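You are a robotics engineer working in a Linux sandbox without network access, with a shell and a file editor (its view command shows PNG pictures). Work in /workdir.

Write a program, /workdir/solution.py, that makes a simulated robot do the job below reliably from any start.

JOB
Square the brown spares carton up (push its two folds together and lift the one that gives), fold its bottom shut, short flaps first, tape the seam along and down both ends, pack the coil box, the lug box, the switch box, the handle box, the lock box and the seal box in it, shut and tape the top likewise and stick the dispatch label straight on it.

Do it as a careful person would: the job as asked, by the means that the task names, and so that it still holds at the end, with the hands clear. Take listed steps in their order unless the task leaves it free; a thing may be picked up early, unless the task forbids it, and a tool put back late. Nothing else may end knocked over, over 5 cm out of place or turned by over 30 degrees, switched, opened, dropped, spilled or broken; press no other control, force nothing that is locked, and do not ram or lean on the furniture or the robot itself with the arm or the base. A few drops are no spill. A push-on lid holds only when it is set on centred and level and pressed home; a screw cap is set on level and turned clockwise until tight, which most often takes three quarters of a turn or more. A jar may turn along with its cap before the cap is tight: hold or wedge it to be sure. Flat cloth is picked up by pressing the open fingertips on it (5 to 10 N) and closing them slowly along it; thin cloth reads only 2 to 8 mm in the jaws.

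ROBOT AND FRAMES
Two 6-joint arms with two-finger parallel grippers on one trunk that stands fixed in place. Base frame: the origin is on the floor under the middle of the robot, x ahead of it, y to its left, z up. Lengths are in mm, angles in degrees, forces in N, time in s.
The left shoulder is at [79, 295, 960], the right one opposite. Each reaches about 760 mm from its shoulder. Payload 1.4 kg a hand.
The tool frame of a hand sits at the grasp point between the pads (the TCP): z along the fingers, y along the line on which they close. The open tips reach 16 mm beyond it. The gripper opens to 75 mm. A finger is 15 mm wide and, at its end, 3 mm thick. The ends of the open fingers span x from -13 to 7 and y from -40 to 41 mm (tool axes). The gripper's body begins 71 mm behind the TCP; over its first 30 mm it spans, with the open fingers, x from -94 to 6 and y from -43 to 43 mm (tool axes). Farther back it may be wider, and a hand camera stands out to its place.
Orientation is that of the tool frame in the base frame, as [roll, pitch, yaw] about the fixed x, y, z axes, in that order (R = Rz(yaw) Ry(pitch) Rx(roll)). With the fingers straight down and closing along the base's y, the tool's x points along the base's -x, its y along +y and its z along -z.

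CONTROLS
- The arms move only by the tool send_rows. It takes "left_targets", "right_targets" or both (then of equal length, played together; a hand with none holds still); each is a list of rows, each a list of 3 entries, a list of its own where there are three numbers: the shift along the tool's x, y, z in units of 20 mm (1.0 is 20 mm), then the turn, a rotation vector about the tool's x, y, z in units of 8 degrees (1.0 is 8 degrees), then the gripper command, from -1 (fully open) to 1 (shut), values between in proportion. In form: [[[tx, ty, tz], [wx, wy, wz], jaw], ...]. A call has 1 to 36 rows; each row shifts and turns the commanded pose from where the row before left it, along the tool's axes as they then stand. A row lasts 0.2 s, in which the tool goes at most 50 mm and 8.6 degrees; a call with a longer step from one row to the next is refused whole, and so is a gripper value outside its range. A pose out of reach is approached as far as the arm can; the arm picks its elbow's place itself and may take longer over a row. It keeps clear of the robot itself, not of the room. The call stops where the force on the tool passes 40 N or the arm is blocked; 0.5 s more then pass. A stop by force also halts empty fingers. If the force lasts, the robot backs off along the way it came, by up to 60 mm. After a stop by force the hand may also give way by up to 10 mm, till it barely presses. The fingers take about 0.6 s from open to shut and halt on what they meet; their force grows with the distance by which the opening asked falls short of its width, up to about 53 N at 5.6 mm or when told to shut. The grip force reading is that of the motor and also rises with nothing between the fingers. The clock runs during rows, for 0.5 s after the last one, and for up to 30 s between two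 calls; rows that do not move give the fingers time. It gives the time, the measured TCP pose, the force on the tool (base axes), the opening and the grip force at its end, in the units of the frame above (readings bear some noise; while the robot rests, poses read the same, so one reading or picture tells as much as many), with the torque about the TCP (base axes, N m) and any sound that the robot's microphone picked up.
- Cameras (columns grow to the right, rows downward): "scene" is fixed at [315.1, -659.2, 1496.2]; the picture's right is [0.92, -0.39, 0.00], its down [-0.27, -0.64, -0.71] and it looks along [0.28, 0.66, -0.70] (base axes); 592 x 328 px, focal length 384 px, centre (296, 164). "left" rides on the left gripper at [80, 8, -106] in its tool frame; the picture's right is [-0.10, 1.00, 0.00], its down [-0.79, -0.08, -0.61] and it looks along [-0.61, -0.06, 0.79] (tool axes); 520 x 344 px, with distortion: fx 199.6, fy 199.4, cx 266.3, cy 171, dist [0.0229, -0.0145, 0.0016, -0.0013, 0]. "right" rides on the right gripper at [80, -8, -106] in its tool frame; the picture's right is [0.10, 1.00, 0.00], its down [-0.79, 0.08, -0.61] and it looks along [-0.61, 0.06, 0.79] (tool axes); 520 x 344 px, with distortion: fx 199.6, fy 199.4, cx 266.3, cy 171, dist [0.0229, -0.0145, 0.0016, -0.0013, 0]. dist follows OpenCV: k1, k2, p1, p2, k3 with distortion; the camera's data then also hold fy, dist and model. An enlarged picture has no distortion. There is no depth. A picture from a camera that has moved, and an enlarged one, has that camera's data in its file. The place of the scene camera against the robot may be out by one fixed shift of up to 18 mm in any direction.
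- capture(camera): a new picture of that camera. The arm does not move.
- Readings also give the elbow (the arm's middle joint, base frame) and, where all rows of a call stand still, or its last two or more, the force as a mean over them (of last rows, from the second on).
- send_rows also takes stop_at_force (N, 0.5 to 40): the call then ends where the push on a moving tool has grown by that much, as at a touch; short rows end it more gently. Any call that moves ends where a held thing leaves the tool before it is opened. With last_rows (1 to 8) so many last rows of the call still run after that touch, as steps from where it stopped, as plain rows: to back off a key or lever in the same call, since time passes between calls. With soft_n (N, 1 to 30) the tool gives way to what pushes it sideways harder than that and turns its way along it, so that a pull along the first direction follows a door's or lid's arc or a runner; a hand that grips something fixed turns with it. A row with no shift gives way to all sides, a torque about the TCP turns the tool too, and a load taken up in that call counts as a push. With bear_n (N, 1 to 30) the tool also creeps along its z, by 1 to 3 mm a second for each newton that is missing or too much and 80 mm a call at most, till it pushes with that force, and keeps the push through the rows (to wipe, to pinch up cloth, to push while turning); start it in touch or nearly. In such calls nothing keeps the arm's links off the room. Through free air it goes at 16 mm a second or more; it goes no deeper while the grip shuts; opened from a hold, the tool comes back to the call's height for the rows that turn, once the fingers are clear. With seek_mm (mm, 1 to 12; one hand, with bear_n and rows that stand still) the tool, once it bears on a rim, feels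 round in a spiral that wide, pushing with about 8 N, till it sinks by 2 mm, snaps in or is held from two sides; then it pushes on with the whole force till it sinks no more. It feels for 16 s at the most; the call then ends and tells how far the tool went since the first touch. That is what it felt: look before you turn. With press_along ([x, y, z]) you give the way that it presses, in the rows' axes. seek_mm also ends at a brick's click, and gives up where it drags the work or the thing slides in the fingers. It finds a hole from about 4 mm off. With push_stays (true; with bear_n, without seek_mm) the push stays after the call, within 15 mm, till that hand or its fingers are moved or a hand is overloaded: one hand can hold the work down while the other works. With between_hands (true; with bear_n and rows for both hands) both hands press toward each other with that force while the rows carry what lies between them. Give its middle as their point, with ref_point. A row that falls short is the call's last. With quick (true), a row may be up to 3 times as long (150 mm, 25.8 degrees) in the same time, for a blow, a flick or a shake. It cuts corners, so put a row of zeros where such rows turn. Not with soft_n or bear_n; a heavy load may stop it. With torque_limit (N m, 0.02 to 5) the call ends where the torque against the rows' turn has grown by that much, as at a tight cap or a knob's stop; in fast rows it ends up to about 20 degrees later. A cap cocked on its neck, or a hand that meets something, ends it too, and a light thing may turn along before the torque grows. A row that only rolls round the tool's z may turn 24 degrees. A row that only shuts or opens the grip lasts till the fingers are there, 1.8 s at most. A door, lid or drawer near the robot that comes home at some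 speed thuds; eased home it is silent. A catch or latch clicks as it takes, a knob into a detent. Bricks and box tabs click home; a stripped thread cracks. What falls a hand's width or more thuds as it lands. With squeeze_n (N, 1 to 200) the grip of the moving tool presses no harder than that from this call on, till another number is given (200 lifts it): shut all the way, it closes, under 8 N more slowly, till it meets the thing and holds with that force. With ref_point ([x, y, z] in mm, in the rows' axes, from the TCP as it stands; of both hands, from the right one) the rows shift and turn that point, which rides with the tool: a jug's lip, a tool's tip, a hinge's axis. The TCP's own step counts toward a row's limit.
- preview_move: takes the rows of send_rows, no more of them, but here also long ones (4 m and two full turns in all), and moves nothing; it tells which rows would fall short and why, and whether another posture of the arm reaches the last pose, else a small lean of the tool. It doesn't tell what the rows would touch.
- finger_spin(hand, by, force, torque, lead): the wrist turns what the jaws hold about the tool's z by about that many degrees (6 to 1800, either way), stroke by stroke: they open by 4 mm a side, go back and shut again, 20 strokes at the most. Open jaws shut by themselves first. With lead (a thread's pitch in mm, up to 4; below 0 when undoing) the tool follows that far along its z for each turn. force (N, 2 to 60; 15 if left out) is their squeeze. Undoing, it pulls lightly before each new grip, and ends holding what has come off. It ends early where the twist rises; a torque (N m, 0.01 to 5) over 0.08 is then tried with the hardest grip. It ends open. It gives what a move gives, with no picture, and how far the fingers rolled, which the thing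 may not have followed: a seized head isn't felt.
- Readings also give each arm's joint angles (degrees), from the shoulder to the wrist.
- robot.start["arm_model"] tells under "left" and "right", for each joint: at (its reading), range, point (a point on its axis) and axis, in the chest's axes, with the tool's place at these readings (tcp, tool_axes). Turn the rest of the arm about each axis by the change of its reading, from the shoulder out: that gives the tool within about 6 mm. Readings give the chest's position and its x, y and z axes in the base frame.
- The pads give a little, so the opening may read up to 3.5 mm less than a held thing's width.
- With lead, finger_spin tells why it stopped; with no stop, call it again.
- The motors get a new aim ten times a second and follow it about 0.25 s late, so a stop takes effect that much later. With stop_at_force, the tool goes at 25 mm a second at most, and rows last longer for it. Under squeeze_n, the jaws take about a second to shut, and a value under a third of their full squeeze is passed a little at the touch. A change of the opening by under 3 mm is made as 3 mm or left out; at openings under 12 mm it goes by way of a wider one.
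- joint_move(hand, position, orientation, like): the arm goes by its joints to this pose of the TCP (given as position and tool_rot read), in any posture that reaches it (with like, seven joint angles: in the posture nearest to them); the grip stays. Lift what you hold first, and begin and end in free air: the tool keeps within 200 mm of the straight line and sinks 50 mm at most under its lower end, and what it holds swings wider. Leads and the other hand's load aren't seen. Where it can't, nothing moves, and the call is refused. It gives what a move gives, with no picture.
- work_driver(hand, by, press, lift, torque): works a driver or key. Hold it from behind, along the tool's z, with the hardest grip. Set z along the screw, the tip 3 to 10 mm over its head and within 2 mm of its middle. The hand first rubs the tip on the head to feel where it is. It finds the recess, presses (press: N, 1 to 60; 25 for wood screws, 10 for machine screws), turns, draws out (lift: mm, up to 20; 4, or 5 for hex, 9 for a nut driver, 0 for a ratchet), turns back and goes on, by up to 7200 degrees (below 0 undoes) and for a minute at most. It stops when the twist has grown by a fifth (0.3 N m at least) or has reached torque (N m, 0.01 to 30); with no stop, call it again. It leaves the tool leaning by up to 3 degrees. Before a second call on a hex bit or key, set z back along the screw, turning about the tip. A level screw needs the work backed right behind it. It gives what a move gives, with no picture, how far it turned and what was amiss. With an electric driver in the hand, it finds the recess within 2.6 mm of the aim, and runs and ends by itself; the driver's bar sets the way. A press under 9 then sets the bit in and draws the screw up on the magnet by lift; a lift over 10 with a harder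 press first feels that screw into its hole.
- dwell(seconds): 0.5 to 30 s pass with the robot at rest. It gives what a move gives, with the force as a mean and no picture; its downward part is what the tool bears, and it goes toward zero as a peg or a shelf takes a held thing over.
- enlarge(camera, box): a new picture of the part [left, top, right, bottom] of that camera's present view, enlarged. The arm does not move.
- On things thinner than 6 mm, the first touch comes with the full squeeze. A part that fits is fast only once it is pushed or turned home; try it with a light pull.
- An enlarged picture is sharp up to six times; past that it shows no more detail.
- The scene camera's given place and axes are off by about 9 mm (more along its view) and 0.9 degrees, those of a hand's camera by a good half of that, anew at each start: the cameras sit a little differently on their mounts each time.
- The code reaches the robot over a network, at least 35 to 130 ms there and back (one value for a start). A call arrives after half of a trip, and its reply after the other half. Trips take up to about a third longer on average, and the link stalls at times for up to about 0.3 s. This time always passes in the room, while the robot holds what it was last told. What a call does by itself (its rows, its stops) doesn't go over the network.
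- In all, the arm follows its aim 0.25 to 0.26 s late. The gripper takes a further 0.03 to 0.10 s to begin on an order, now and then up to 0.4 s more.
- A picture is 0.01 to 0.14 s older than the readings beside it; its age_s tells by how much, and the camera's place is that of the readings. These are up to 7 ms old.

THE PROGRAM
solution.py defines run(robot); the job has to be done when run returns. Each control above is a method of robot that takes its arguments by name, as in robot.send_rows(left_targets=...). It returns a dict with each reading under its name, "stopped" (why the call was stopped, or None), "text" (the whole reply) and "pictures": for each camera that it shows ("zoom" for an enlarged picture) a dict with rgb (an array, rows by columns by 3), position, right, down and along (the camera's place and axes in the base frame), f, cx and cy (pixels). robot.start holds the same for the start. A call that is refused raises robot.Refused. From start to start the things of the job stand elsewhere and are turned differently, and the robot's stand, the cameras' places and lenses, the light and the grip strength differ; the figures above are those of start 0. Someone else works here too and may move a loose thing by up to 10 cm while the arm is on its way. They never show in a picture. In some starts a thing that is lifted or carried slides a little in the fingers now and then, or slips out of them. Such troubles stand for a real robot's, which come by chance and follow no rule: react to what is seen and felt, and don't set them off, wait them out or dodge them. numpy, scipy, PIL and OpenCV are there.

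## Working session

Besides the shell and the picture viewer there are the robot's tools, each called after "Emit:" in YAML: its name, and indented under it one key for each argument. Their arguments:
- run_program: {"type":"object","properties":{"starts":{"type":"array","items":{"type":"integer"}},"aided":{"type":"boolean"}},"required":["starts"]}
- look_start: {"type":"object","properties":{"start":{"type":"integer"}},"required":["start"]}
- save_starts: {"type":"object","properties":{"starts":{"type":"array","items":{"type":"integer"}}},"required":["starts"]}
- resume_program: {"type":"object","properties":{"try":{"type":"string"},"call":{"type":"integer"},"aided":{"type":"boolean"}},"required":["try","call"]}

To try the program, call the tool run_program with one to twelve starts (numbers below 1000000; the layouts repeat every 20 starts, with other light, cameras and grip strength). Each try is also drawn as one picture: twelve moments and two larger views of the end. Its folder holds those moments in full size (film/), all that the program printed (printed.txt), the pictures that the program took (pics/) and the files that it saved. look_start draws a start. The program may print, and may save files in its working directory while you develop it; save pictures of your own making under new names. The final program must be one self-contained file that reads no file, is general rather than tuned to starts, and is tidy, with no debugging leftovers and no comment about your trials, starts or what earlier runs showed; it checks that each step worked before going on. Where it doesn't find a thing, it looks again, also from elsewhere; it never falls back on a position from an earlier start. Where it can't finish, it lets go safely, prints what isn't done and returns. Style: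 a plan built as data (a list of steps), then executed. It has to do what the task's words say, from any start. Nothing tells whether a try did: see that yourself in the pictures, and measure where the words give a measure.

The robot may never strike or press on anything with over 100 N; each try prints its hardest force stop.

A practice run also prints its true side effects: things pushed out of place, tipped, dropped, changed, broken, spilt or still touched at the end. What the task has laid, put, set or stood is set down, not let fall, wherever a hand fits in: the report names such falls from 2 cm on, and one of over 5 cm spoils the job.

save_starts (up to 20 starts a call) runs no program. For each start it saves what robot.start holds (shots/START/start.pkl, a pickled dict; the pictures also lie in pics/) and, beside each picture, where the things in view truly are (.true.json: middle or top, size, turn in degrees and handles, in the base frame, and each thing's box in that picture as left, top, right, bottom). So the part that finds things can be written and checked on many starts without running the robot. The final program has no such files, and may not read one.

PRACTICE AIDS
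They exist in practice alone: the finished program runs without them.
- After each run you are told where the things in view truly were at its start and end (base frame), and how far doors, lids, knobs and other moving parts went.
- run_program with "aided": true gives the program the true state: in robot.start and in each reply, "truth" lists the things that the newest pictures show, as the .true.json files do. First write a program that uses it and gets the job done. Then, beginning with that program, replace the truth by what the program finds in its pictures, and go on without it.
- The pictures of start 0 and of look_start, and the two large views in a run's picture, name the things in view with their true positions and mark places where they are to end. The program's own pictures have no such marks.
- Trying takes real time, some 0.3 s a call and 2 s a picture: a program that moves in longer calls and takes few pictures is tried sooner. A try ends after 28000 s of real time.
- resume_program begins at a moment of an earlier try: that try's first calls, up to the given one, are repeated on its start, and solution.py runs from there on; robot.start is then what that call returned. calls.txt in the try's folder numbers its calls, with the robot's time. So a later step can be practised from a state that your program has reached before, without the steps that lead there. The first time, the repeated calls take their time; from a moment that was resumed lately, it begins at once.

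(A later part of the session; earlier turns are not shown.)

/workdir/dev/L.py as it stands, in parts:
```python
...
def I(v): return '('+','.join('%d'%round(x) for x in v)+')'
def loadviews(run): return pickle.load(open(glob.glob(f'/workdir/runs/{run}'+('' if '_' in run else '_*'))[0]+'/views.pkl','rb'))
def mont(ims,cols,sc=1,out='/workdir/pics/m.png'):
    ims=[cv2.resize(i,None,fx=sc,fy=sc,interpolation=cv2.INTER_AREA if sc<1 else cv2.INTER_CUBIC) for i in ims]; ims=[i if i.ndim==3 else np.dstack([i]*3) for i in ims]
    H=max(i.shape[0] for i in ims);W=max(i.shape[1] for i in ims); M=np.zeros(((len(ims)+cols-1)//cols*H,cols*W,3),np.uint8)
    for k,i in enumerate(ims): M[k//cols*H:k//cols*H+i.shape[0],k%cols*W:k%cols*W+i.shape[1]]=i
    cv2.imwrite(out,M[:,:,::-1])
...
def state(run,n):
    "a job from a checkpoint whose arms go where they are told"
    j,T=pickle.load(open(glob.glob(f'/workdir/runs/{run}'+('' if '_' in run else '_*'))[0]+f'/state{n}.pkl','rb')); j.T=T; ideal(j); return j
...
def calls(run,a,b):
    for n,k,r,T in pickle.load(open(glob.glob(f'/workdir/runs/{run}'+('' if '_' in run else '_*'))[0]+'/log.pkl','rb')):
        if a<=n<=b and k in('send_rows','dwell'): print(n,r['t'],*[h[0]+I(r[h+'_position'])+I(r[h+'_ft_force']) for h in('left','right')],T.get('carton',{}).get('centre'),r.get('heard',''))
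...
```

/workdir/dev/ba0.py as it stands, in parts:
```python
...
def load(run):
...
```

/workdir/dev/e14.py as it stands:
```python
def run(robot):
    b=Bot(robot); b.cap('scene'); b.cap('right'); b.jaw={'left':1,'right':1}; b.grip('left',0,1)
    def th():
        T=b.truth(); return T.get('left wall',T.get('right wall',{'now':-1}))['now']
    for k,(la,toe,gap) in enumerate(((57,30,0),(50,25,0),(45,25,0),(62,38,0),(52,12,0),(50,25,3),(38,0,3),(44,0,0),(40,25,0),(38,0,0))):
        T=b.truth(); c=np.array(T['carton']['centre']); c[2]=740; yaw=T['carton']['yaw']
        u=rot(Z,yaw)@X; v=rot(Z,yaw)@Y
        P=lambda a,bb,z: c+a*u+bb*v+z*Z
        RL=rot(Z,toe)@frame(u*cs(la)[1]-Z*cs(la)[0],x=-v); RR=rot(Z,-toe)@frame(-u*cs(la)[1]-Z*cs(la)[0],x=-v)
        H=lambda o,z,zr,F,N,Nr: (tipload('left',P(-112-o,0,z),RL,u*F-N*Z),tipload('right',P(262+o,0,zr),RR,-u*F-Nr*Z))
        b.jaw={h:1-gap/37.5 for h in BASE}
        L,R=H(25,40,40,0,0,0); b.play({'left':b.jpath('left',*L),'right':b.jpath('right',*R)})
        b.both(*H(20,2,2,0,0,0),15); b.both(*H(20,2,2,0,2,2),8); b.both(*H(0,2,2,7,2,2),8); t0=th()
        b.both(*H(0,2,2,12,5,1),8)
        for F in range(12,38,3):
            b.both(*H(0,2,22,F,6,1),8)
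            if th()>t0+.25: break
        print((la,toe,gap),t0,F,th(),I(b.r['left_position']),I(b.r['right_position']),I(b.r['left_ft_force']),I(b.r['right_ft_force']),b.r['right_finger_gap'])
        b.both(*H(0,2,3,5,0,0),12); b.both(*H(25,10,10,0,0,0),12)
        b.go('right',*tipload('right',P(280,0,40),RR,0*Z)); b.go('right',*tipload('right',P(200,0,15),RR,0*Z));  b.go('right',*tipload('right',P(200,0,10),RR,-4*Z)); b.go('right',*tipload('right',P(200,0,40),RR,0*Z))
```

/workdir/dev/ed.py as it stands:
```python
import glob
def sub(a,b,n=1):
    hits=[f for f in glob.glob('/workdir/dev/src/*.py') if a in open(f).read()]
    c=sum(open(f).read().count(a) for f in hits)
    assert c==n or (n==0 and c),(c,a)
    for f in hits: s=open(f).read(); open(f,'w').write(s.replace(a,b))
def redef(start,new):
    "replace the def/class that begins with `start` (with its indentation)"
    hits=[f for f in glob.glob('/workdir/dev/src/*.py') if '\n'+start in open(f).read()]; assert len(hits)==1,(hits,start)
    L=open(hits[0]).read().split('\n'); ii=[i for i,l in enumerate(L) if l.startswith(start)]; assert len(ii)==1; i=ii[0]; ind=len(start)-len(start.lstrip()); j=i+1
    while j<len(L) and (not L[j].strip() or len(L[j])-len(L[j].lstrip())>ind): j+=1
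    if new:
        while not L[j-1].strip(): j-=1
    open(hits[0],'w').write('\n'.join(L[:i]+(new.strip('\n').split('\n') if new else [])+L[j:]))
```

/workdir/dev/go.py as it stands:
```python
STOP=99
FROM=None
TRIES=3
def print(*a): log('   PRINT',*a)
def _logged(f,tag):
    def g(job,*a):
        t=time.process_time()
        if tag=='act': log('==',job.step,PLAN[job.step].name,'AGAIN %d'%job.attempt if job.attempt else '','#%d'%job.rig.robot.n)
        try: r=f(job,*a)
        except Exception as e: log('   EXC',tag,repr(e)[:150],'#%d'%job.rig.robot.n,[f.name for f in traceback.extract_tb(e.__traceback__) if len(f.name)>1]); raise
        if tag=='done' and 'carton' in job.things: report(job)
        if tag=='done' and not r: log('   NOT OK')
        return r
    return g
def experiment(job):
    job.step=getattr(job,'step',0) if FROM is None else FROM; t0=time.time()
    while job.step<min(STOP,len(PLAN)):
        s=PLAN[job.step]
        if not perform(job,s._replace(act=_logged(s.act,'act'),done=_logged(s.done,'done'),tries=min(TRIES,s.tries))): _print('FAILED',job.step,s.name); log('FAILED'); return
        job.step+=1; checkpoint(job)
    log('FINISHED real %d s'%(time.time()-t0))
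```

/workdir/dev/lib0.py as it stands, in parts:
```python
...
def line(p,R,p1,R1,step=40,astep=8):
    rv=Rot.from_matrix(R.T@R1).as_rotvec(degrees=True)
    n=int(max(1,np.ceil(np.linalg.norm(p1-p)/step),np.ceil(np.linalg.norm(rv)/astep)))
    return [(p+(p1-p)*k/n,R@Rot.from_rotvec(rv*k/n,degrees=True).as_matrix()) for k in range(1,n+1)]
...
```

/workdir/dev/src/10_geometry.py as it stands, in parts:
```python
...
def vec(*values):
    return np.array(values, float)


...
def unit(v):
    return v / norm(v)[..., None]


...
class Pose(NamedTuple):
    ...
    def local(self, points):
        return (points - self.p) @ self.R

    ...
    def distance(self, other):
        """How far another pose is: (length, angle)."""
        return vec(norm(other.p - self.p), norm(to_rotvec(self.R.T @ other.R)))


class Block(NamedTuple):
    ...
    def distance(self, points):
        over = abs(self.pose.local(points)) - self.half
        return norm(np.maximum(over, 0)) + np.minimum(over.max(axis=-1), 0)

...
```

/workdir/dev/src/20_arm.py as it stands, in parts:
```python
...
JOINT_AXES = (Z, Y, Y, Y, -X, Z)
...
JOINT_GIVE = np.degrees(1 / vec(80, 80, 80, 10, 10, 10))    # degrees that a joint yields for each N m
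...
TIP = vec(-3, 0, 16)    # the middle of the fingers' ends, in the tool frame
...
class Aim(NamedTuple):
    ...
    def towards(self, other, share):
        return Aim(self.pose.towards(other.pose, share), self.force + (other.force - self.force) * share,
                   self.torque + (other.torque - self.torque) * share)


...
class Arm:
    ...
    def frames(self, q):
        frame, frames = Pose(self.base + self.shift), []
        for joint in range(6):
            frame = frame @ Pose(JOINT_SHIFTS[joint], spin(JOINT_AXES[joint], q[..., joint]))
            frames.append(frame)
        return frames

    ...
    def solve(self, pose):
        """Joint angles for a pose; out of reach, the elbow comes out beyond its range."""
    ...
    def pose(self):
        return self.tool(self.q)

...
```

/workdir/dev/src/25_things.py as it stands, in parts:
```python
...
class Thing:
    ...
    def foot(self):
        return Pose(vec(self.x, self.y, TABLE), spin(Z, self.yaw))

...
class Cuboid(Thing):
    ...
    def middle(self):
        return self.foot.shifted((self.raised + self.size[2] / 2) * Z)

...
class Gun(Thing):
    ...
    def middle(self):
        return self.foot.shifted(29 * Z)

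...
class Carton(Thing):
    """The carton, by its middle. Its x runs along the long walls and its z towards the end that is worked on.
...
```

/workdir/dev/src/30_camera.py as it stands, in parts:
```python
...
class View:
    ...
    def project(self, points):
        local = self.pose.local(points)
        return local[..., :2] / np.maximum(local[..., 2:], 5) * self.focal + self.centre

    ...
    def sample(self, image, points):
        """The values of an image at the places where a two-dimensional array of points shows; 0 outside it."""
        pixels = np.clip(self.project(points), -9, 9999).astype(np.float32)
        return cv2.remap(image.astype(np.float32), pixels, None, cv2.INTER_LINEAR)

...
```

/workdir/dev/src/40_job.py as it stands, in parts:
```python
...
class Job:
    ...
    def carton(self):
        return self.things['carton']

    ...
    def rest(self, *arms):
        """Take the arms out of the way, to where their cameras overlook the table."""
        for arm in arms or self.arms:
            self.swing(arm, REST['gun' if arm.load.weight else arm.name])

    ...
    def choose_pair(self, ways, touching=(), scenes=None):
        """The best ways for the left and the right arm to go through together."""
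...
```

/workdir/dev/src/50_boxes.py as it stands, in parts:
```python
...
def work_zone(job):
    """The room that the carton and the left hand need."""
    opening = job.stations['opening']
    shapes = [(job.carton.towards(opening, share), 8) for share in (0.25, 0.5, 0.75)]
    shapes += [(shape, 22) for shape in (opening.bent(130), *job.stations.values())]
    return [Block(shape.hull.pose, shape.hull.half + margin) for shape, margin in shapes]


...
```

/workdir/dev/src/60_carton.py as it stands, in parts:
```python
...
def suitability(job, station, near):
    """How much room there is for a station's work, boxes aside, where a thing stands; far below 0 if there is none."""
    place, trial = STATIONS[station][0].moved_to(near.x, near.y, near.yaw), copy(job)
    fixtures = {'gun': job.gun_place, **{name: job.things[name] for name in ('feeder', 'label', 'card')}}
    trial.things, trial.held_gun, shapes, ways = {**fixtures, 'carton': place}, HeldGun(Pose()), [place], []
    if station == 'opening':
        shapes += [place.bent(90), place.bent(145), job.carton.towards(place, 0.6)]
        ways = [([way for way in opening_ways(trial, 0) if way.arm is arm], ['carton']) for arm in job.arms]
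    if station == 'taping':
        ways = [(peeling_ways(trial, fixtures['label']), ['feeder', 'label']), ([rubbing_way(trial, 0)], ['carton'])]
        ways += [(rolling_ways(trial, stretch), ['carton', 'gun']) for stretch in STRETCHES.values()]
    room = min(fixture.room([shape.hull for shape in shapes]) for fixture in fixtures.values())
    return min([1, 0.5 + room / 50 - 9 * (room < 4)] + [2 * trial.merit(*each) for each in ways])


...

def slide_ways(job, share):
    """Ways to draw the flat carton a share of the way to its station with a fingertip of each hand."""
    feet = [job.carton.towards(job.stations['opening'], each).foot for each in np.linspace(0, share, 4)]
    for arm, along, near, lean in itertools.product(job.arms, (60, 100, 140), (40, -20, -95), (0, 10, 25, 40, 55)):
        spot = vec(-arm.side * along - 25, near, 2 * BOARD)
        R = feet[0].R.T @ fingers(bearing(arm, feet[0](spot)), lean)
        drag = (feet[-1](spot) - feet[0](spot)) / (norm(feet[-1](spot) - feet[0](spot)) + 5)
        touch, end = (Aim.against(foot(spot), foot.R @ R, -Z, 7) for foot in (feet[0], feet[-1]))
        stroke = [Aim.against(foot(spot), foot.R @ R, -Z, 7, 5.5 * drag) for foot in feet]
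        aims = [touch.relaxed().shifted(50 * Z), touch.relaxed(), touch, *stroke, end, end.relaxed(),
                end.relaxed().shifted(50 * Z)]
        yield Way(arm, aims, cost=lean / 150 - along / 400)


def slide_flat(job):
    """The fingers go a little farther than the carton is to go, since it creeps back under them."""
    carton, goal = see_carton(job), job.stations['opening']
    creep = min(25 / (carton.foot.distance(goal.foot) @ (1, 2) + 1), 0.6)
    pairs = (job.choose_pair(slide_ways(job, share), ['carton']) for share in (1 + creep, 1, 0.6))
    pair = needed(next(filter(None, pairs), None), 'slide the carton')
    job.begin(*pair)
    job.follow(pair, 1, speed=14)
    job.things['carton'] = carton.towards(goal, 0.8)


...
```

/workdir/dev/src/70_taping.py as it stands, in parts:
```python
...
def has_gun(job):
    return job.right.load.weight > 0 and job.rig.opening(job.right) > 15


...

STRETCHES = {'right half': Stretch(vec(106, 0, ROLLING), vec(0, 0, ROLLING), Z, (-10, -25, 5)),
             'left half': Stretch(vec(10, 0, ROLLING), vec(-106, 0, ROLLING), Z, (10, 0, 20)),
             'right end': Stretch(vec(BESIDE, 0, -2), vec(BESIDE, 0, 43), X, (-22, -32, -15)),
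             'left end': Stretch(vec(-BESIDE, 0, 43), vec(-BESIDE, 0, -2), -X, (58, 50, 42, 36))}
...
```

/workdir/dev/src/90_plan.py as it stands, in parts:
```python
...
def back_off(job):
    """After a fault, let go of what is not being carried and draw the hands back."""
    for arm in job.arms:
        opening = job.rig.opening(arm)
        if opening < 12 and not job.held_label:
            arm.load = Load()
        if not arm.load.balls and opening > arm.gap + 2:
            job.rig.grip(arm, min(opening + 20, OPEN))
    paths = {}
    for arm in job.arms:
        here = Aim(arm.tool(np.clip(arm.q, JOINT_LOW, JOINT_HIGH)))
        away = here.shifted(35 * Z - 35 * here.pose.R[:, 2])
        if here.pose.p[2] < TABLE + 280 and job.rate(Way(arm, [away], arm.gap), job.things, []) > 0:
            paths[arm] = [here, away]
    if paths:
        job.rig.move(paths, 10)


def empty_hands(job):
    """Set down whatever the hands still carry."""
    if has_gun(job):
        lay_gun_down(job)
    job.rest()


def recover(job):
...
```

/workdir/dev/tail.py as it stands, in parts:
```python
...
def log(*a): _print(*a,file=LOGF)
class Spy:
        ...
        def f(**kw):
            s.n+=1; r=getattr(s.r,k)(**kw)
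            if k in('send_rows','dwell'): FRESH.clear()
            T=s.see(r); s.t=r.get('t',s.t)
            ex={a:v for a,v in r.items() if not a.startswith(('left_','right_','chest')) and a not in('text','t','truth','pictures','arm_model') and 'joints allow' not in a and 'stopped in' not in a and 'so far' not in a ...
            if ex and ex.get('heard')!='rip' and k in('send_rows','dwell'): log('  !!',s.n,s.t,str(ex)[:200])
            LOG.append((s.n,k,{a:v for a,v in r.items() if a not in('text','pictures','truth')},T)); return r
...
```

```bash
cd /workdir/dev; cat > y_.py <<'E'
from ed import *
sub("Z, (-10, -25, 5))","Z, (-10, -18, -25, 5))")
sub("X, (-22, -32, -15))","X, (-22, -15, -32, -8))")
sub('''    paths = {}
    for arm in job.arms:
        here''','''    if has_gun(job):
        job.rest(job.right)
    paths = {}
    for arm in job.arms:
        here''')
E
python3 y_.py; cat > x_.py <<'E'
from L import *
import L
j=state('071_start9',106); print(j.stations['opening'])
def comp(arm,aim):
    q=arm.solve(aim.pose); fr=arm.frames(q); tip=aim.pose(TIP)
    J=np.array([np.cross(f.R@a,tip-f.p) for f,a in zip(fr,JOINT_AXES)])
    return J.T@np.diag(np.radians(JOINT_GIVE))@J/1000
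for c in (j.carton,Carton(470,-313,-81),Carton(405,-299,-108)):
    j.things['carton']=c; goal=j.stations['opening']; creep = min(25 / (c.foot.distance(goal.foot) @ (1, 2) + 1), 0.6)
    pair=next(filter(None,(j.choose_pair(slide_ways(j, share), ['carton']) for share in (1 + creep, 1, 0.6))))
    for w in pair:
        print(w.arm.name,'lean',round(np.degrees(np.arccos(-w.aims[0].pose.R[2,2]))),[(I(a.pose(TIP)),'kz%.1f'%(1/C[2,2]),'g%.2f'%(C[2]@unit(a.force*(1,1,0))/C[2,2])) for a in w.aims[3:7:3] for C in [comp(w.arm,a)]])
calls('071_start9',122,147)
E
python3 x_.py; grep -A3 '^146' ../runs/071_start9/calls.txt | cut -c1-300
```

```text
Carton(x=np.float64(323.0), y=-240, yaw=-90.0, corner=2.0, lying=True, lower=0.0, front=0.0, right=0.0, back=0.0, left=0.0)
   way l  cost-0.08 margin(39,41,41,41,64,73,59,59,59,60) q3 label=23 table=34 own(95,45,45,45,62,83,109,109,109,146) sep=250
   way r  cost-0.28 margin(27,32,32,32,53,64,44,44,44,47) q3 card=69 table=62 own(99,49,49,49,49,49,52,52,52,102) sep=434
left lean 40 [('(494,-150,753)', 'kz0.1', 'g-0.71'), ('(351,-73,753)', 'kz0.2', 'g-0.96')]
right lean 10 [('(560,-420,749)', 'kz0.3', 'g-0.63'), ('(348,-351,749)', 'kz0.8', 'g-1.39')]
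   way l  cost-0.08 margin(41,44,44,44,65,72,58,58,58,59) q3 label=27 table=34 own(95,45,45,45,59,80,102,102,102,140) sep=246
   way r  cost-0.28 margin(34,42,42,42,55,62,44,44,44,47) q4 card=88 table=62 own(99,49,49,49,49,49,50,50,50,100) sep=433
left lean 40 [('(488,-149,753)', 'kz0.1', 'g-0.73'), ('(350,-72,753)', 'kz0.2', 'g-0.97')]
right lean 10 [('(536,-423,749)', 'kz0.3', 'g-0.69'), ('(349,-350,749)', 'kz0.8', 'g-1.38')]
   way l  cost-0.08 margin(32,35,35,35,63,73,60,60,60,62) q3 label=26 table=34 own(88,45,45,45,45,48,66,66,66,107) sep=202
   way r  cost-0.35 margin(39,48,48,48,52,55,57,57,57,48) q4 =99 table=57 own(95,45,45,45,45,45,45,45,45,95) sep=422
left lean 40 [('(499,-159,753)', 'kz0.1', 'g-0.70'), ('(345,-65,753)', 'kz0.2', 'g-1.00')]
right lean 0 [('(408,-421,747)', 'kz0.5', 'g-0.28'), ('(355,-342,747)', 'kz0.8', 'g-0.27')]
123 206.5 l(421,-150,814)(-1,1,-1) r(230,-302,1106)(1,1,0) [465.0, -239.0, 742.0] 
124 210.1 l(421,-150,814)(-1,1,1) r(531,-418,808)(-2,1,1) [465.0, -239.0, 742.0] 
125 210.9 l(425,-153,813)(1,0,0) r(536,-422,812)(1,0,0) [465.0, -239.0, 742.0] 
126 211.8 l(426,-153,818)(-1,1,-1) r(538,-422,815)(4,-1,0) [465.0, -239.0, 742.0] 
127 212.6 l(426,-153,818)(1,-1,0) r(536,-423,814)(2,0,0) [465.0, -239.0, 742.0] 
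128 220.5 l(282,-57,781)(0,0,0) r(340,-346,778)(0,1,0) [434.0, -227.0, 742.0] 
129 221.7 l(282,-57,817)(-1,1,0) r(343,-346,815)(0,0,0) [434.0, -227.0, 742.0] 
130 225.3 l(296,212,1083)(0,0,0) r(343,-346,815)(-1,1,0) [434.0, -227.0, 742.0] 
131 228.1 l(295,212,1083)(0,0,1) r(228,-302,1102)(0,0,0) [434.0, -227.0, 742.0] 
141 233.6 l(473,-188,814)(0,1,0) r(228,-302,1102)(0,-1,0) [434.0, -227.0, 742.0] 
142 236.9 l(473,-188,814)(0,2,0) r(403,-417,808)(0,0,-1) [434.0, -227.0, 742.0] 
143 237.7 l(478,-191,813)(-2,2,-1) r(407,-420,809)(0,0,0) [434.0, -227.0, 742.0] 
144 238.5 l(479,-188,809)(1,-1,0) r(410,-422,813)(0,0,-1) [434.0, -227.0, 742.0] 
145 239.3 l(480,-189,815)(2,-3,0) r(410,-422,812)(0,0,0) [434.0, -227.0, 742.0] 
146 245.3 l(336,-94,766)(3,-3,8) r(358,-338,768)(4,-4,9) [337.0, -158.0, 742.0] 
147 247.5 l(336,-94,766)(2,-2,8) r(330,-325,824)(0,0,-1) [337.0, -158.0, 742.0] 
146 245.3 s send_rows
147 247.5 s send_rows
148 250.8 s send_rows
149 253.6 s send_rows
```

```bash
cd /workdir/dev; ls ../runs/071_start9/film; python3 - <<'E'
import pickle
for n,k,r,T in pickle.load(open('/workdir/runs/071_start9/log.pkl','rb')):
    if n in(112,113): print(n,{a:v for a,v in r.items() if a.startswith('left') or not a.startswith(('right','chest'))})
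E
grep -l "passed its limit" ../runs/*/log.txt | tr '\n' ' '
```

```text
00_0s.png
01_19s.png
02_30s.png
03_50s.png
04_87s.png
05_105s.png
06_123s.png
07_150s.png
08_176s.png
09_198s.png
10_222s.png
11_254s.png
112 {'stopped': None, 't': 188.6, 'left_position': [490.5, -142.7, 817.7], 'left_tool_rot': [-178.6, 40.9, 136.2], 'left_ft_force': [-0.7, 0.9, -0.3], 'left_torque': [0.02, -0.03, -0.01], 'left_finger_gap': 0.0, 'left_finger_force': 39.0, 'left_joint angles': [45.7, 60.2, 0.0, 58.0, 20.8, 89.8, 1.4], 'left_elbow': [234.1, 122.0, 1091.2], "left joints allow a turn about the tool's z of": [120.0, -120.0]}
113 {'stopped': 'stopped in row 20 (left hand): the force on the tool passed its limit at 40 N (the readings are from after the stop); the commanded pose is now the measured one', 't': 193.2, 'left_position': [453.7, -119.4, 763.1], 'left_tool_rot': [-178.8, 41.2, 133.1], 'left_ft_force': [0.2, 0.1, 0.5], 'left_torque': [0.02, 0.01, 0.04], 'left_finger_gap': 0.0, 'left_finger_force': 0.0, 'left_joint angles': [46.4, 55.6, 0.0, 80.8, 2.4, 88.4, -0.4], 'left_elbow': [224.0, 128.1, 1108.9], "left joints allow a turn about the tool's z of": [120.0, -120.0], 'stops so far': '1, the hardest at 40 N', 'stopped in row 20 (left hand)': 'the force on the tool passed its limit at 40 N (the readings are from after the stop); the commanded pose is now the measured one'}
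../runs/033_start0/log.txt ../runs/071_start9/log.txt 
```

View /workdir/runs/071_start9/film.png

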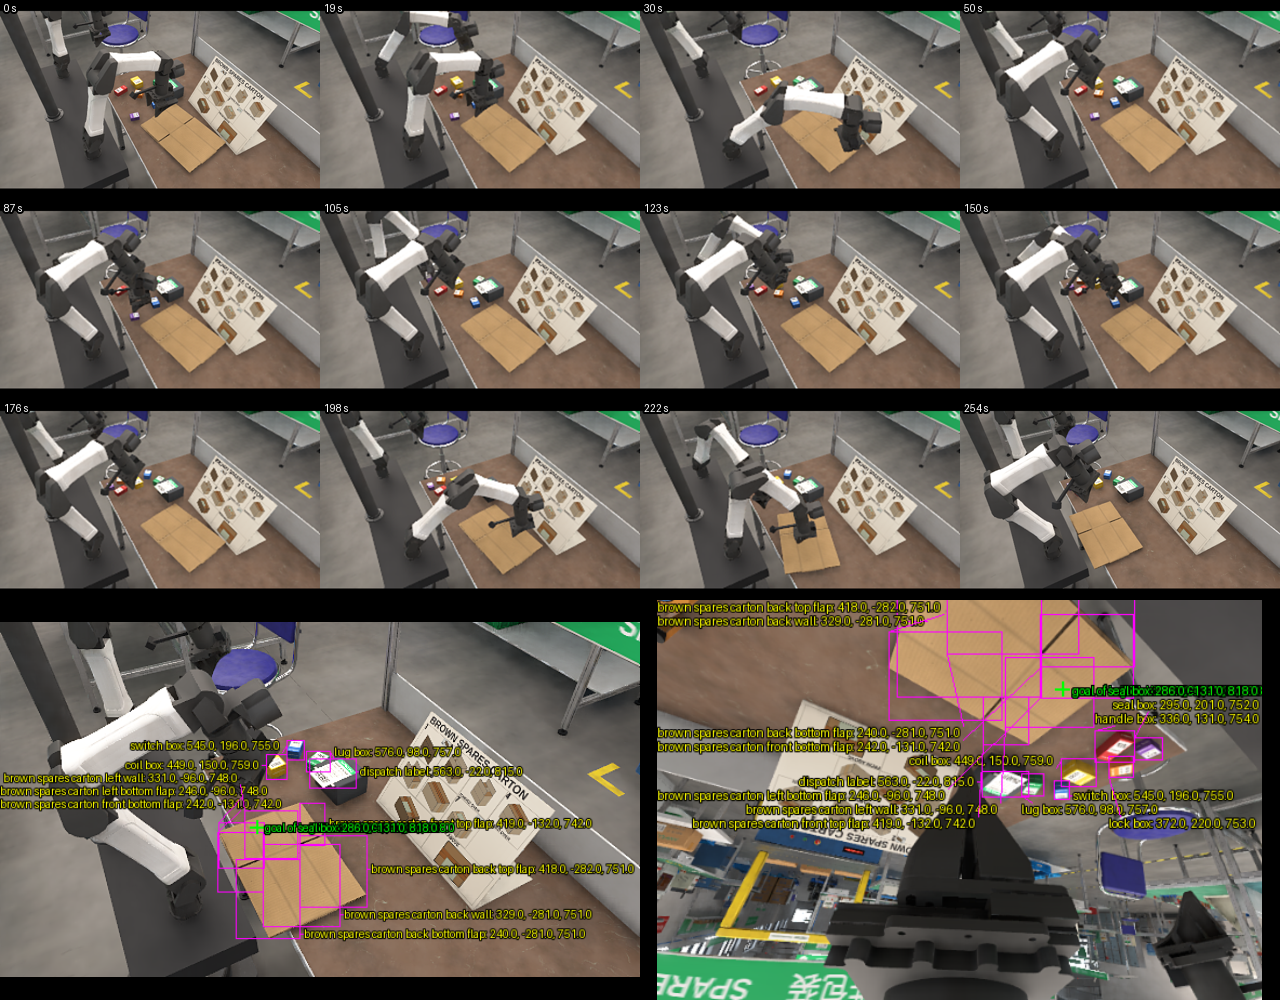

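```bash
cd /workdir/dev; cat > y_.py <<'E'
from ed import *
sub('''def slide_ways(job, share):''','''def slid(carton, goal, share):
    """The flat carton on its way to a goal: it comes away from the things behind it before it goes sideways."""
    return replace(carton.towards(goal, share), y=carton.y + share * min(share, 1) * (goal.y - carton.y))


def slide_ways(job, share):''')
sub("[job.carton.towards(job.stations['opening'], each).foot for each in np.linspace(0, share, 4)]","[slid(job.carton, job.stations['opening'], each).foot for each in np.linspace(0, share, 5)]")
sub("job.carton.towards(place, 0.6)]","slid(job.carton, place, 0.5), slid(job.carton, place, 0.8)]")
sub("(job.carton.towards(opening, share), 8)","(slid(job.carton, opening, share), 8)")
sub("job.things['carton'] = carton.towards(goal, 0.8)","job.things['carton'] = slid(carton, goal, 0.9)")
E
python3 y_.py; sed -i 's/^TRIES=3/TRIES=9/' go.py; grep -A75 '^== 29' ../runs/071_start2/log.txt | grep -v 'carton err\|CHECK' | cut -c1-170; grep 'carton err' ../runs/071_start2/log.txt | sed -n 7p
```

```text
== 29 fetch the tape gun again  #839
   seen (428,-138,-35) corner 93  (54,124,55,104) | true bt=53 ft=53 lt=88 lw=87 rt=88 c(473,-69,792) -34 90
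== 30 tape the right half of the top  #873
  !! 897 1441.4 {'heard': 'snap'}
   tint 0 (0,0,50,52,0,0,0,0,0,0,0)
   tint 0 (71,74,74,76,76,77,78,80,78,81,80)
   seen (428,-138,-34) corner 94  (90,90,90,90) | true bt=90 ft=90 lt=90 lw=87 rt=90 c(473,-69,792) -34 90
== 31 tape the left half of the top  #902
  !! 925 1485.4 {'heard': 'snap'}
   tint 0 (0,0,0,0,0,0,0,0,0,0,0)
   tint 0 (80,82,80,79,78,77,76,76,73,70,69)
   seen (429,-138,-34) corner 94  (90,90,90,90) | true bt=90 ft=90 lt=90 lw=87 rt=90 c(473,-69,792) -34 90
== 32 tape the right end of the top  #930
  !! 940 1505.8 {'heard': 'snap, rip'}
  !! 947 1523.2 {'heard': 'snap'}
   tint 0 (0,0,0,0,0,0,0,0,0,0,0)
   tint 0 (0,0,0,0,0,0,0,0,0,0,0)
   tint 1 (0,0,0,0,0,0,0,0,0,0,0)
   tint 2 (0,0,0,0,0,0,0,115,115,117,117)
   seen (428,-138,-34) corner 94  (90,90,90,90) | true bt=90 ft=90 lt=90 lw=87 rt=90 c(473,-69,792) -34 90
   NOT OK
== 32 tape the right end of the top AGAIN 1 #956
  !! 967 1556.4 {'heard': 'snap, rip'}
  !! 974 1573.7 {'heard': 'snap'}
   tint 0 (0,0,0,0,0,0,0,0,0,0,0)
   tint 0 (0,0,0,0,0,0,0,0,0,0,0)
   tint 1 (111,114,112,111,110,110,113,112,113,113,114)
   seen (428,-139,-34) corner 94  (90,90,90,90) | true bt=90 ft=90 lt=90 lw=87 rt=90 c(473,-69,792) -34 90
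== 33 tape the left end of the top  #982
  !! 994 1606.6 {'heard': 'snap'}
   tint 0 (0,0,0,0,0,0,0,0,0,0,0)
   tint 0 (106,105,110,111,114,114,110,53,2,-1,2)
   tint 1 (108,106,102,102,107,105,93,54,17,2,-1)
   seen (429,-138,-34) corner 94  (90,90,90,90) | true bt=90 ft=90 lt=90 lw=87 c(473,-69,792) -34 90
== 34 lay the tape gun down again  #1008
   seen (429,-138,-34) corner 94  (90,90,90,90) | true bt=90 ft=90 lt=90 lw=87 rt=90 c(473,-69,792) -34 90
== 35 put it back in its place  #1026
   seen (429,-138,-34) corner 94  (90,90,90,90) | true bt=90 ft=90 lt=90 lw=87 rt=90 c(473,-69,792) -34 90
== 36 take the label  #1049
   seen (429,-138,-34) corner 94  (90,90,90,90) | true bt=90 ft=90 lt=90 lw=87 rt=90 c(473,-69,792) -34 90
== 37 lay it on the carton  #1065
   label (-1,31,0) -0.25 0.9779120221440862
   seen (428,-138,-34) corner 94  (90,90,90,90) | true bt=90 ft=90 lt=90 lw=87 rt=90 c(473,-69,792) -34 90
== 38 rub it down  #1086
   label (-1,30,0) 0.0 0.9815353625783348
   seen (428,-138,-34) corner 94  (90,90,90,90) | true bb=90 bt=90 ft=90 lt=90 lw=87 rt=90 c(473,-69,792) -34 90
FINISHED real 2493 s
   carton err (2,-4) in: co(4,-32,-4)1/(-3,-32) lu(12,32,-2)2/(6,32) sw(-71,-31,-1)0/(-87,-26) ha(-67,32,-1)0/(-76,32) lo(79,-31,-1)1/(75,-31) se(87,34,-1)0/(82,36)
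```

```bash
cd /workdir/dev; grep -A6 '^== 1[34]' ../runs/071_start2/log.txt | grep 'tint\|==' ; cat > x_.py <<'E'
from L import *
V,T,j=loadviews('071_start2'); c=j.carton
ims=[]
for v in V:
    if v.arm and v.shape==(344,520) and (948<v.n<956 or 975<v.n<982 or 995<v.n<1008) and v.focal[0]<230:
        im=v.rgb.copy(); im[~v.free]=im[~v.free]//2+np.uint8([0,0,80])
        s=STRETCHES['right end' if v.n<990 else 'left end']
        for p in (s.start,s.end): cv2.circle(im,tuple(map(int,v.project(c.middle(p-12*s.normal)))),2,(0,255,0),-1)
        cv2.putText(im,str(v.n)+v.arm.name,(5,20),0,.6,(255,255,0),2); ims.append(im)
print(len(ims)); mont(ims,3,.85)
calls('071_start2',988,995)
E
python3 x_.py
```

```text
== 13 tape the right end of the bottom  #345
   tint 0 (0,0,0,0,0,0,0,0,0,0,0)
   tint 0 (0,0,0,0,0,0,0,0,0,0,0)
   tint 1 (86,83,81,78,74,73,73,71,71,76,96)
== 14 tape the left end of the bottom  #371
   tint 0 (0,0,0,0,0,0,0,0,0,0,0)
   tint 0 (116,118,117,112,113,116,114,70,1,-1,3)
   tint 1 (113,112,112,111,113,111,103,59,15,3,2)
4
988 1600.8 l(462,-86,858)(0,0,19) r(241,2,1008)(0,-1,-4) [473.0, -69.0, 792.0] 
991 1603.6 l(431,-74,856)(0,-2,22) r(261,-18,1010)(-5,4,-6) [473.0, -69.0, 792.0] rip
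992 1604.3 l(426,-73,857)(0,0,21) r(261,-18,1010)(-6,5,-3) [473.0, -69.0, 792.0] 
993 1605.5 l(425,-73,857)(-2,1,22) r(260,-18,997)(-5,3,-3) [473.0, -69.0, 792.0] rip
994 1606.6 l(425,-73,857)(0,0,22) r(259,-16,988)(-8,3,0) [473.0, -69.0, 792.0] snap
995 1608.0 l(424,-72,857)(-1,0,22) r(257,-18,971)(-6,3,-3) [473.0, -69.0, 792.0] 
```

View /workdir/pics/m.png

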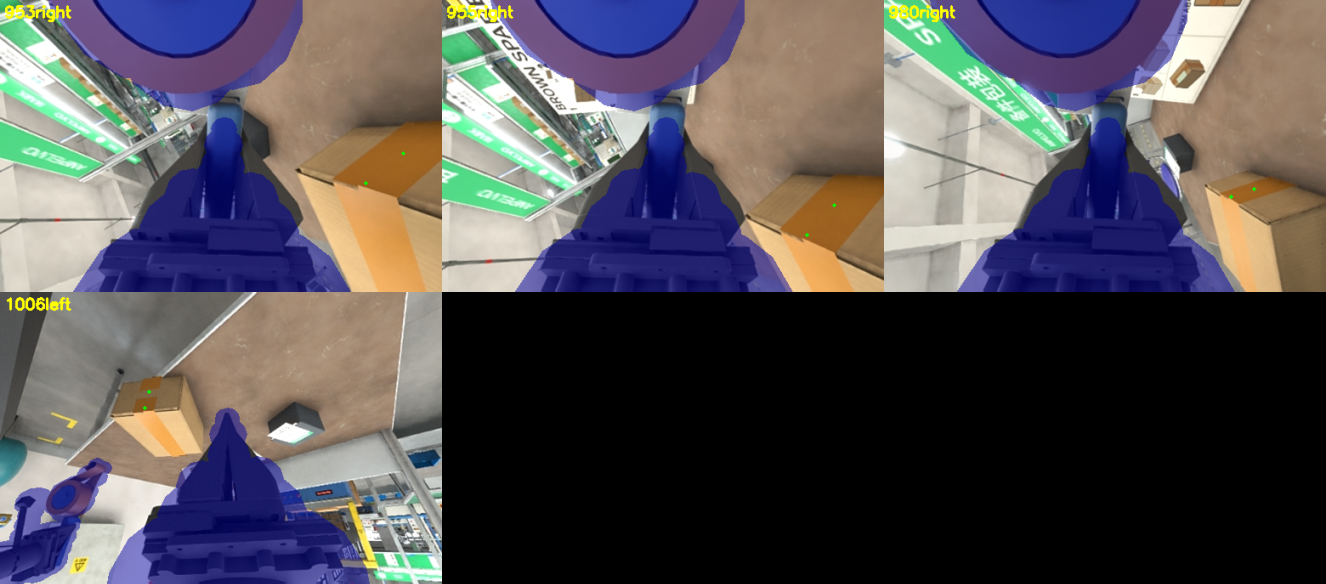

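```bash
cd /workdir/dev; cat > x_.py <<'E'
from L import *
for run in ('071_start2','069_start1','069_start2','069_start3'):
  try: Lg=pickle.load(open(f'/workdir/runs/{run}/log.pkl','rb'))
  except Exception: continue
  print(run,' '.join('%d:%s%s'%(n,r['heard'].replace(', ','+'),I(r['right_position'])) for n,k,r,T in Lg if r.get('heard') and k=='send_rows' and 'r' in r['heard']+'r' and n<420 and ('rip' in r['heard'] or 'snap' in r['heard'])))
  break
V,T,j=loadviews('071_start2')
v=[v for v in V if v.n==1006][0]; p=v.project(j.carton.middle(vec(-113,0,0))).astype(int)
a=cv2.resize(v.rgb[p[1]-40:p[1]+50,p[0]-60:p[0]+60],None,fx=5,fy=5,interpolation=cv2.INTER_CUBIC)
w=[v for v in V if v.arm is None and v.n<40]; print([v.n for v in w]); 
mont([a,w[3].rgb],2)
E
python3 x_.py; grep -l "left end" ../runs/0[456]*/log.txt | tr '\n' ' '
```

```text
071_start2 301:rip(586,-222,1115) 304:rip(555,-204,1118) 305:rip(534,-192,1118) 306:rip(518,-181,1117) 307:rip(503,-174,1117) 308:rip(486,-161,1117) 310:rip(494,-165,1139) 313:snap(386,-521,1034) 327:rip(448,-137,1124) 330:rip(421,-121,1124) 331:rip(401,-110,1123) 332:rip(389,-103,1123) 333:rip(373,-91,1123) 334:rip(360,-84,1123) 335:rip(345,-74,1123) 340:snap(385,-524,1028) 356:rip(612,-239,1059) 358:rip(611,-238,1089) 363:snap(390,-521,1032) 378:rip(266,-22,1085) 381:rip+snap(266,-23,1065)
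[33, 34, 35, 36, 37]
../runs/048_start0/log.txt ../runs/049_start0/log.txt ../runs/059_start0/log.txt ../runs/069_start4/log.txt 
```

View /workdir/pics/m.png

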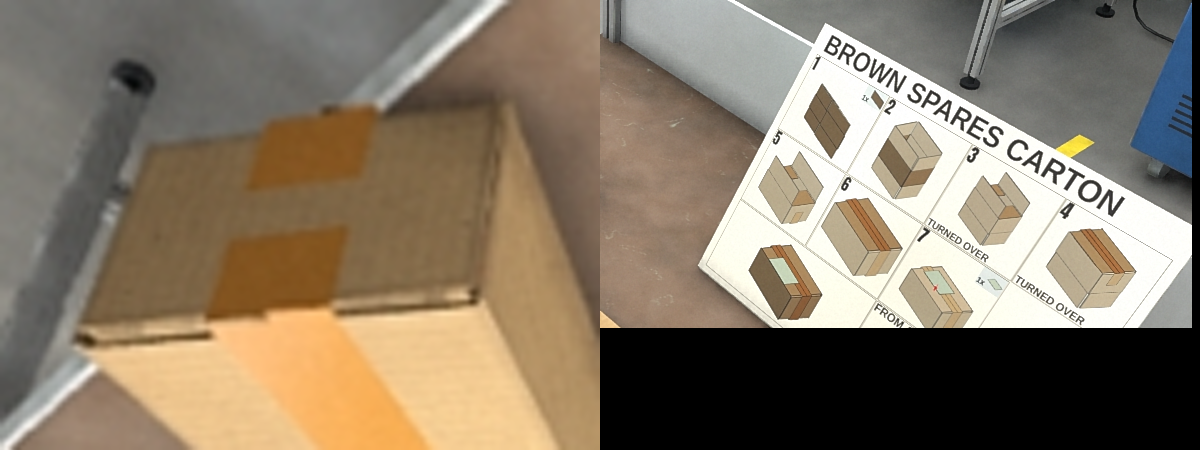

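```bash
cd /workdir/dev; for r in 048 049 059; do grep -A7 "left end" ../runs/${r}_start0/log.txt | grep -v 'way\|CHECK' | cut -c1-150 | head -8; done; cat > x_.py <<'E'
from L import *
for run in ('048_start0','049_start0','059_start0'):
  Lg=pickle.load(open(f'/workdir/runs/{run}/log.pkl','rb'))
  print(run,' '.join('%d:%s%s'%(n,r['heard'].replace(', ','+'),I(r['right_position'])) for n,k,r,T in Lg if r.get('heard') and k=='send_rows' and ('rip' in r['heard'] or 'snap' in r['heard']))[-420:])
E
python3 x_.py
```

```text
left end
    #297 roller (-126,-1,40) axis (0,-57,0) F (0,0,1) left (5,46,60) 0 c(386,-184,866) -44 90
  !! 298 517.5 {'heard': 'rip'}
    #298 roller (-122,-6,38) axis (0,-57,1) F (-6,0,0) left (5,46,60) 0 c(386,-184,866) -44 90
    #299 roller (-122,-2,34) axis (0,-57,1) F (-6,-1,1) left (5,46,60) 0 c(387,-184,866) -44 90
  !! 300 519.7 {'heard': 'rip'}
    #300 roller (-122,3,22) axis (-1,-57,0) F (-6,-2,2) left (5,46,60) 0 c(388,-183,866) -44 90
  !! 301 520.8 {'heard': 'snap'}
== 13 tape the left end of the bottom 0
  !! 320 580.4 {'heard': 'snap'}
   tint (102,106,103,101,108,102,105,106,109,113,102)
   seen (431,-126,-44) corner 92  (90,90,90,90) | true bb=90 fb=90 lb=90 lw=90 rb=90 c(387,-183,866) -44 90
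   ok True cpu 1
== 14 lay the tape gun down 0
   seen (431,-126,-44) corner 92  (90,90,90,90) | true fb=90 lb=90 lw=90 rb=90 c(387,-183,866) -44 90
   ok True cpu 0
== 32 tape the left end of the top 0
  !! 842 1380.2 {'heard': 'rip, snap, rip'}
  !! 847 1396.7 {'heard': 'snap'}
   tint (107,109,107,108,105,105,104,107,104,106,105)
   seen (424,-125,-43) corner 90  (90,90,90,90) | true bt=90 ft=90 lb=89 lt=90 lw=90 rt=90 c(485,-71,792) -43 90
   carton err (2,1) in: co(0,-32,-3)-1/(-3,-33) lu(6,33,-3)2/(6,31) sw(-74,-31,-1)0/(-75,-40) ha(-67,36,-1)-2/(-68,34) lo(79,-29,-1)3/(83,-29) se(78,3
   ok True cpu 1
== 33 lay the tape gun down again 0
048_start0 522,-214,1132) 248:rip(505,-199,1132) 249:rip(493,-186,1132) 250:rip(480,-174,1133) 251:rip(466,-160,1133) 256:snap(607,-399,1112) 264:rip(592,-278,1058) 266:rip(592,-276,1090) 276:snap(472,-238,1242) 282:rip(435,-123,1144) 284:rip(410,-100,1145) 285:rip(396,-84,1145) 287:rip(371,-62,1146) 288:rip(358,-49,1146) 289:rip(344,-34,1144) 292:snap(247,56,1094) 298:rip(268,36,1088) 300:rip(271,39,1073) 301:snap(271,40,1072)
049_start0 -196,1135) 240:rip(496,-184,1136) 241:rip(482,-171,1135) 242:rip(470,-160,1136) 247:snap(389,-527,1057) 261:rip(462,-150,1142) 264:rip(436,-127,1144) 265:rip(420,-114,1145) 266:rip(406,-101,1146) 268:rip(381,-76,1147) 269:rip(369,-65,1147) 274:snap(390,-528,1054) 290:rip(595,-278,1051) 292:rip(595,-276,1091) 297:snap(390,-527,1054) 311:rip(229,66,1049) 313:rip(231,68,1040) 315:rip(229,68,1008) 320:snap(387,-527,1060)
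059_start0 1) 766:rip(462,-160,1062) 771:snap(388,-528,1054) 786:rip(429,-124,1071) 789:rip(405,-101,1072) 790:rip(391,-88,1073) 791:rip(378,-73,1073) 792:rip(364,-62,1074) 793:rip(352,-50,1074) 794:rip(342,-39,1074) 799:snap(387,-530,1055) 813:rip(590,-274,965) 815:snap+rip(590,-274,978) 817:rip(591,-275,1011) 822:snap(390,-528,1052) 838:rip(252,38,1015) 840:rip(254,40,1005) 842:rip+snap+rip(253,40,972) 847:snap(387,-530,1056)
```

```bash
cd /workdir/dev; grep -A16 "^left end" ../runs/048_start0/log.txt | tail -9| cut -c1-110;  grep -A14 "^right end" ../runs/048_start0/log.txt | cut -c1-75; python3 -c "
from L import *
calls('071_start2',378,385); calls('071_start2',995,998); calls('059_start0',838,844);calls('049_start0',311,317)" | cut -d' ' -f1,2,4,8-
```

```text
    #298 roller (-122,-6,38) axis (0,-57,1) F (-6,0,0) left (5,46,60) 0 c(386,-184,866) -44 90
    #299 roller (-122,-2,34) axis (0,-57,1) F (-6,-1,1) left (5,46,60) 0 c(387,-184,866) -44 90
  !! 300 519.7 {'heard': 'rip'}
    #300 roller (-122,3,22) axis (-1,-57,0) F (-6,-2,2) left (5,46,60) 0 c(388,-183,866) -44 90
  !! 301 520.8 {'heard': 'snap'}
    #301 roller (-123,13,21) axis (-1,-57,-3) F (-7,-3,6) left (5,46,60) 0 c(394,-176,866) -44 90
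    #302 roller (-124,0,-15) axis (0,-57,-1) F (-9,0,4) left (6,46,60) 0 c(388,-183,866) -44 90
    #303 roller (-124,0,-15) axis (0,-57,-1) F (-8,1,3) left (6,46,60) 0 c(388,-183,866) -44 90
    #304 roller (-149,-3,-13) axis (0,-57,0) F (0,0,-2) left (6,46,61) 0 c(388,-183,866) -44 90
right end
    #261 roller (130,-2,-16) axis (0,-57,0) F (1,0,0) left (-66,-1,58) 0 c(
    #262 roller (126,-1,-13) axis (0,-57,0) F (7,1,0) left (-67,-1,58) 0 c(
    #263 roller (125,-1,-3) axis (0,-57,0) F (6,0,0) left (-67,-1,58) 0 c(3
  !! 264 461.7 {'heard': 'rip'}
    #264 roller (124,-1,15) axis (0,-57,0) F (6,1,-2) left (-69,-2,57) 0 c(
    #265 roller (122,-1,29) axis (0,-57,1) F (5,0,-1) left (-70,-1,58) 0 c(
  !! 266 463.6 {'heard': 'rip'}
    #266 roller (120,0,48) axis (0,-57,1) F (6,1,0) left (-71,-1,57) 0 c(38
    #267 roller (121,0,47) axis (0,-57,1) F (5,0,0) left (-71,-1,57) 0 c(38
    #268 roller (152,-1,41) axis (0,-57,0) F (-1,-1,-1) left (-67,-2,58) 0 
CHECKPOINT 271  t 467.9
   way l  cost0.31 margin(35,35,35,35,35,35) q5 =99 table=149 own(67,27,27,
   way r  cost0.20 margin(45,45,45,35,35,38) q3 =99 table=250 own(145,131,1
   way r  cost0.00 margin(61,59,59,53,53,60) q3 =99 table=310 own(163,139,1
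378 666.9 r(266,-22,1085)(-6,4,-3) rip
379 667.6 r(266,-22,1085)(-6,4,-3) 
380 668.8 r(266,-22,1073)(-6,3,-3) 
381 669.9 r(266,-23,1065)(-7,3,0) rip, snap
382 671.3 r(265,-22,1064)(-9,4,4) 
383 672.2 r(258,-33,1065)(-8,5,2) 
384 674.6 r(246,-10,1040)(0,-1,-3) 
385 678.1 r(246,-10,1040)(0,0,-4) 
995 1608.0 r(257,-18,971)(-6,3,-3) 
996 1609.0 r(252,-24,959)(-5,3,-1) 
997 1611.5 r(239,-6,960)(1,1,-4) 
998 1614.9 r(238,-5,960)(0,0,-4) 
838 1376.2 r(252,38,1015)(-6,6,-4) rip
839 1376.9 r(252,39,1015)(-5,6,-4) 
840 1377.9 r(254,40,1005)(-6,4,-4) rip
841 1379.1 r(253,40,988)(-5,5,-3) 
842 1380.2 r(253,40,972)(-4,4,-3) rip, snap, rip
843 1381.0 r(253,40,972)(-4,5,-4) 
844 1383.4 r(232,58,972)(0,0,-4) 
311 559.1 r(229,66,1049)(-6,5,-4) rip
312 559.9 r(229,66,1049)(-6,4,-4) 
313 561.0 r(231,68,1040)(-6,6,-4) rip
314 562.1 r(230,68,1023)(-6,5,-3) 
315 563.3 r(229,68,1008)(-5,5,-4) rip
316 564.0 r(228,68,1008)(-5,5,-4) 
317 566.2 r(212,84,1005)(0,0,-4) 
```

```bash
cd /workdir/dev; cat > x_.py <<'E'
from L import *
V,T,j=loadviews('071_start2')
g=j.things['gun']; ims=[]
x,y=np.meshgrid(np.arange(20,150,.25),np.arange(20,-90,-.25))
c=[v for v in V if v.arm and v.arm.name=='right' and 1020<v.n<1050]
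print([(v.n,I(g.middle.local(v.pose.p))) for v in c])
for v in c[-2:]:
    P=g.middle(np.stack([x,y,np.full_like(x,26)],-1)); im=np.uint8(np.clip(v.sample(v.rgb,P)*1.3,0,255))
    for a in range(20,150,20): cv2.line(im,((a-20)*4,0),((a-20)*4,8),(255,255,0)); cv2.putText(im,str(a),((a-20)*4,20),0,.4,(255,255,0))
    for b in range(0,-90,-20): cv2.line(im,(0,(20-b)*4),(8,(20-b)*4),(255,255,0)); cv2.putText(im,str(b),(10,(20-b)*4),0,.4,(255,255,0))
    cv2.circle(im,(84*4,80*4),48,(0,255,0)); ims.append(im)
ims+=[v.rgb for v in V if v.arm is None and v.n in (376,989,354,299)][:2]
mont(ims,2)
E
python3 x_.py
```

```text
[(1022, '(-282,319,334)'), (1024, '(-82,205,301)'), (1031, '(-234,-21,120)'), (1045, '(-280,318,334)'), (1047, '(-83,203,303)')]
```

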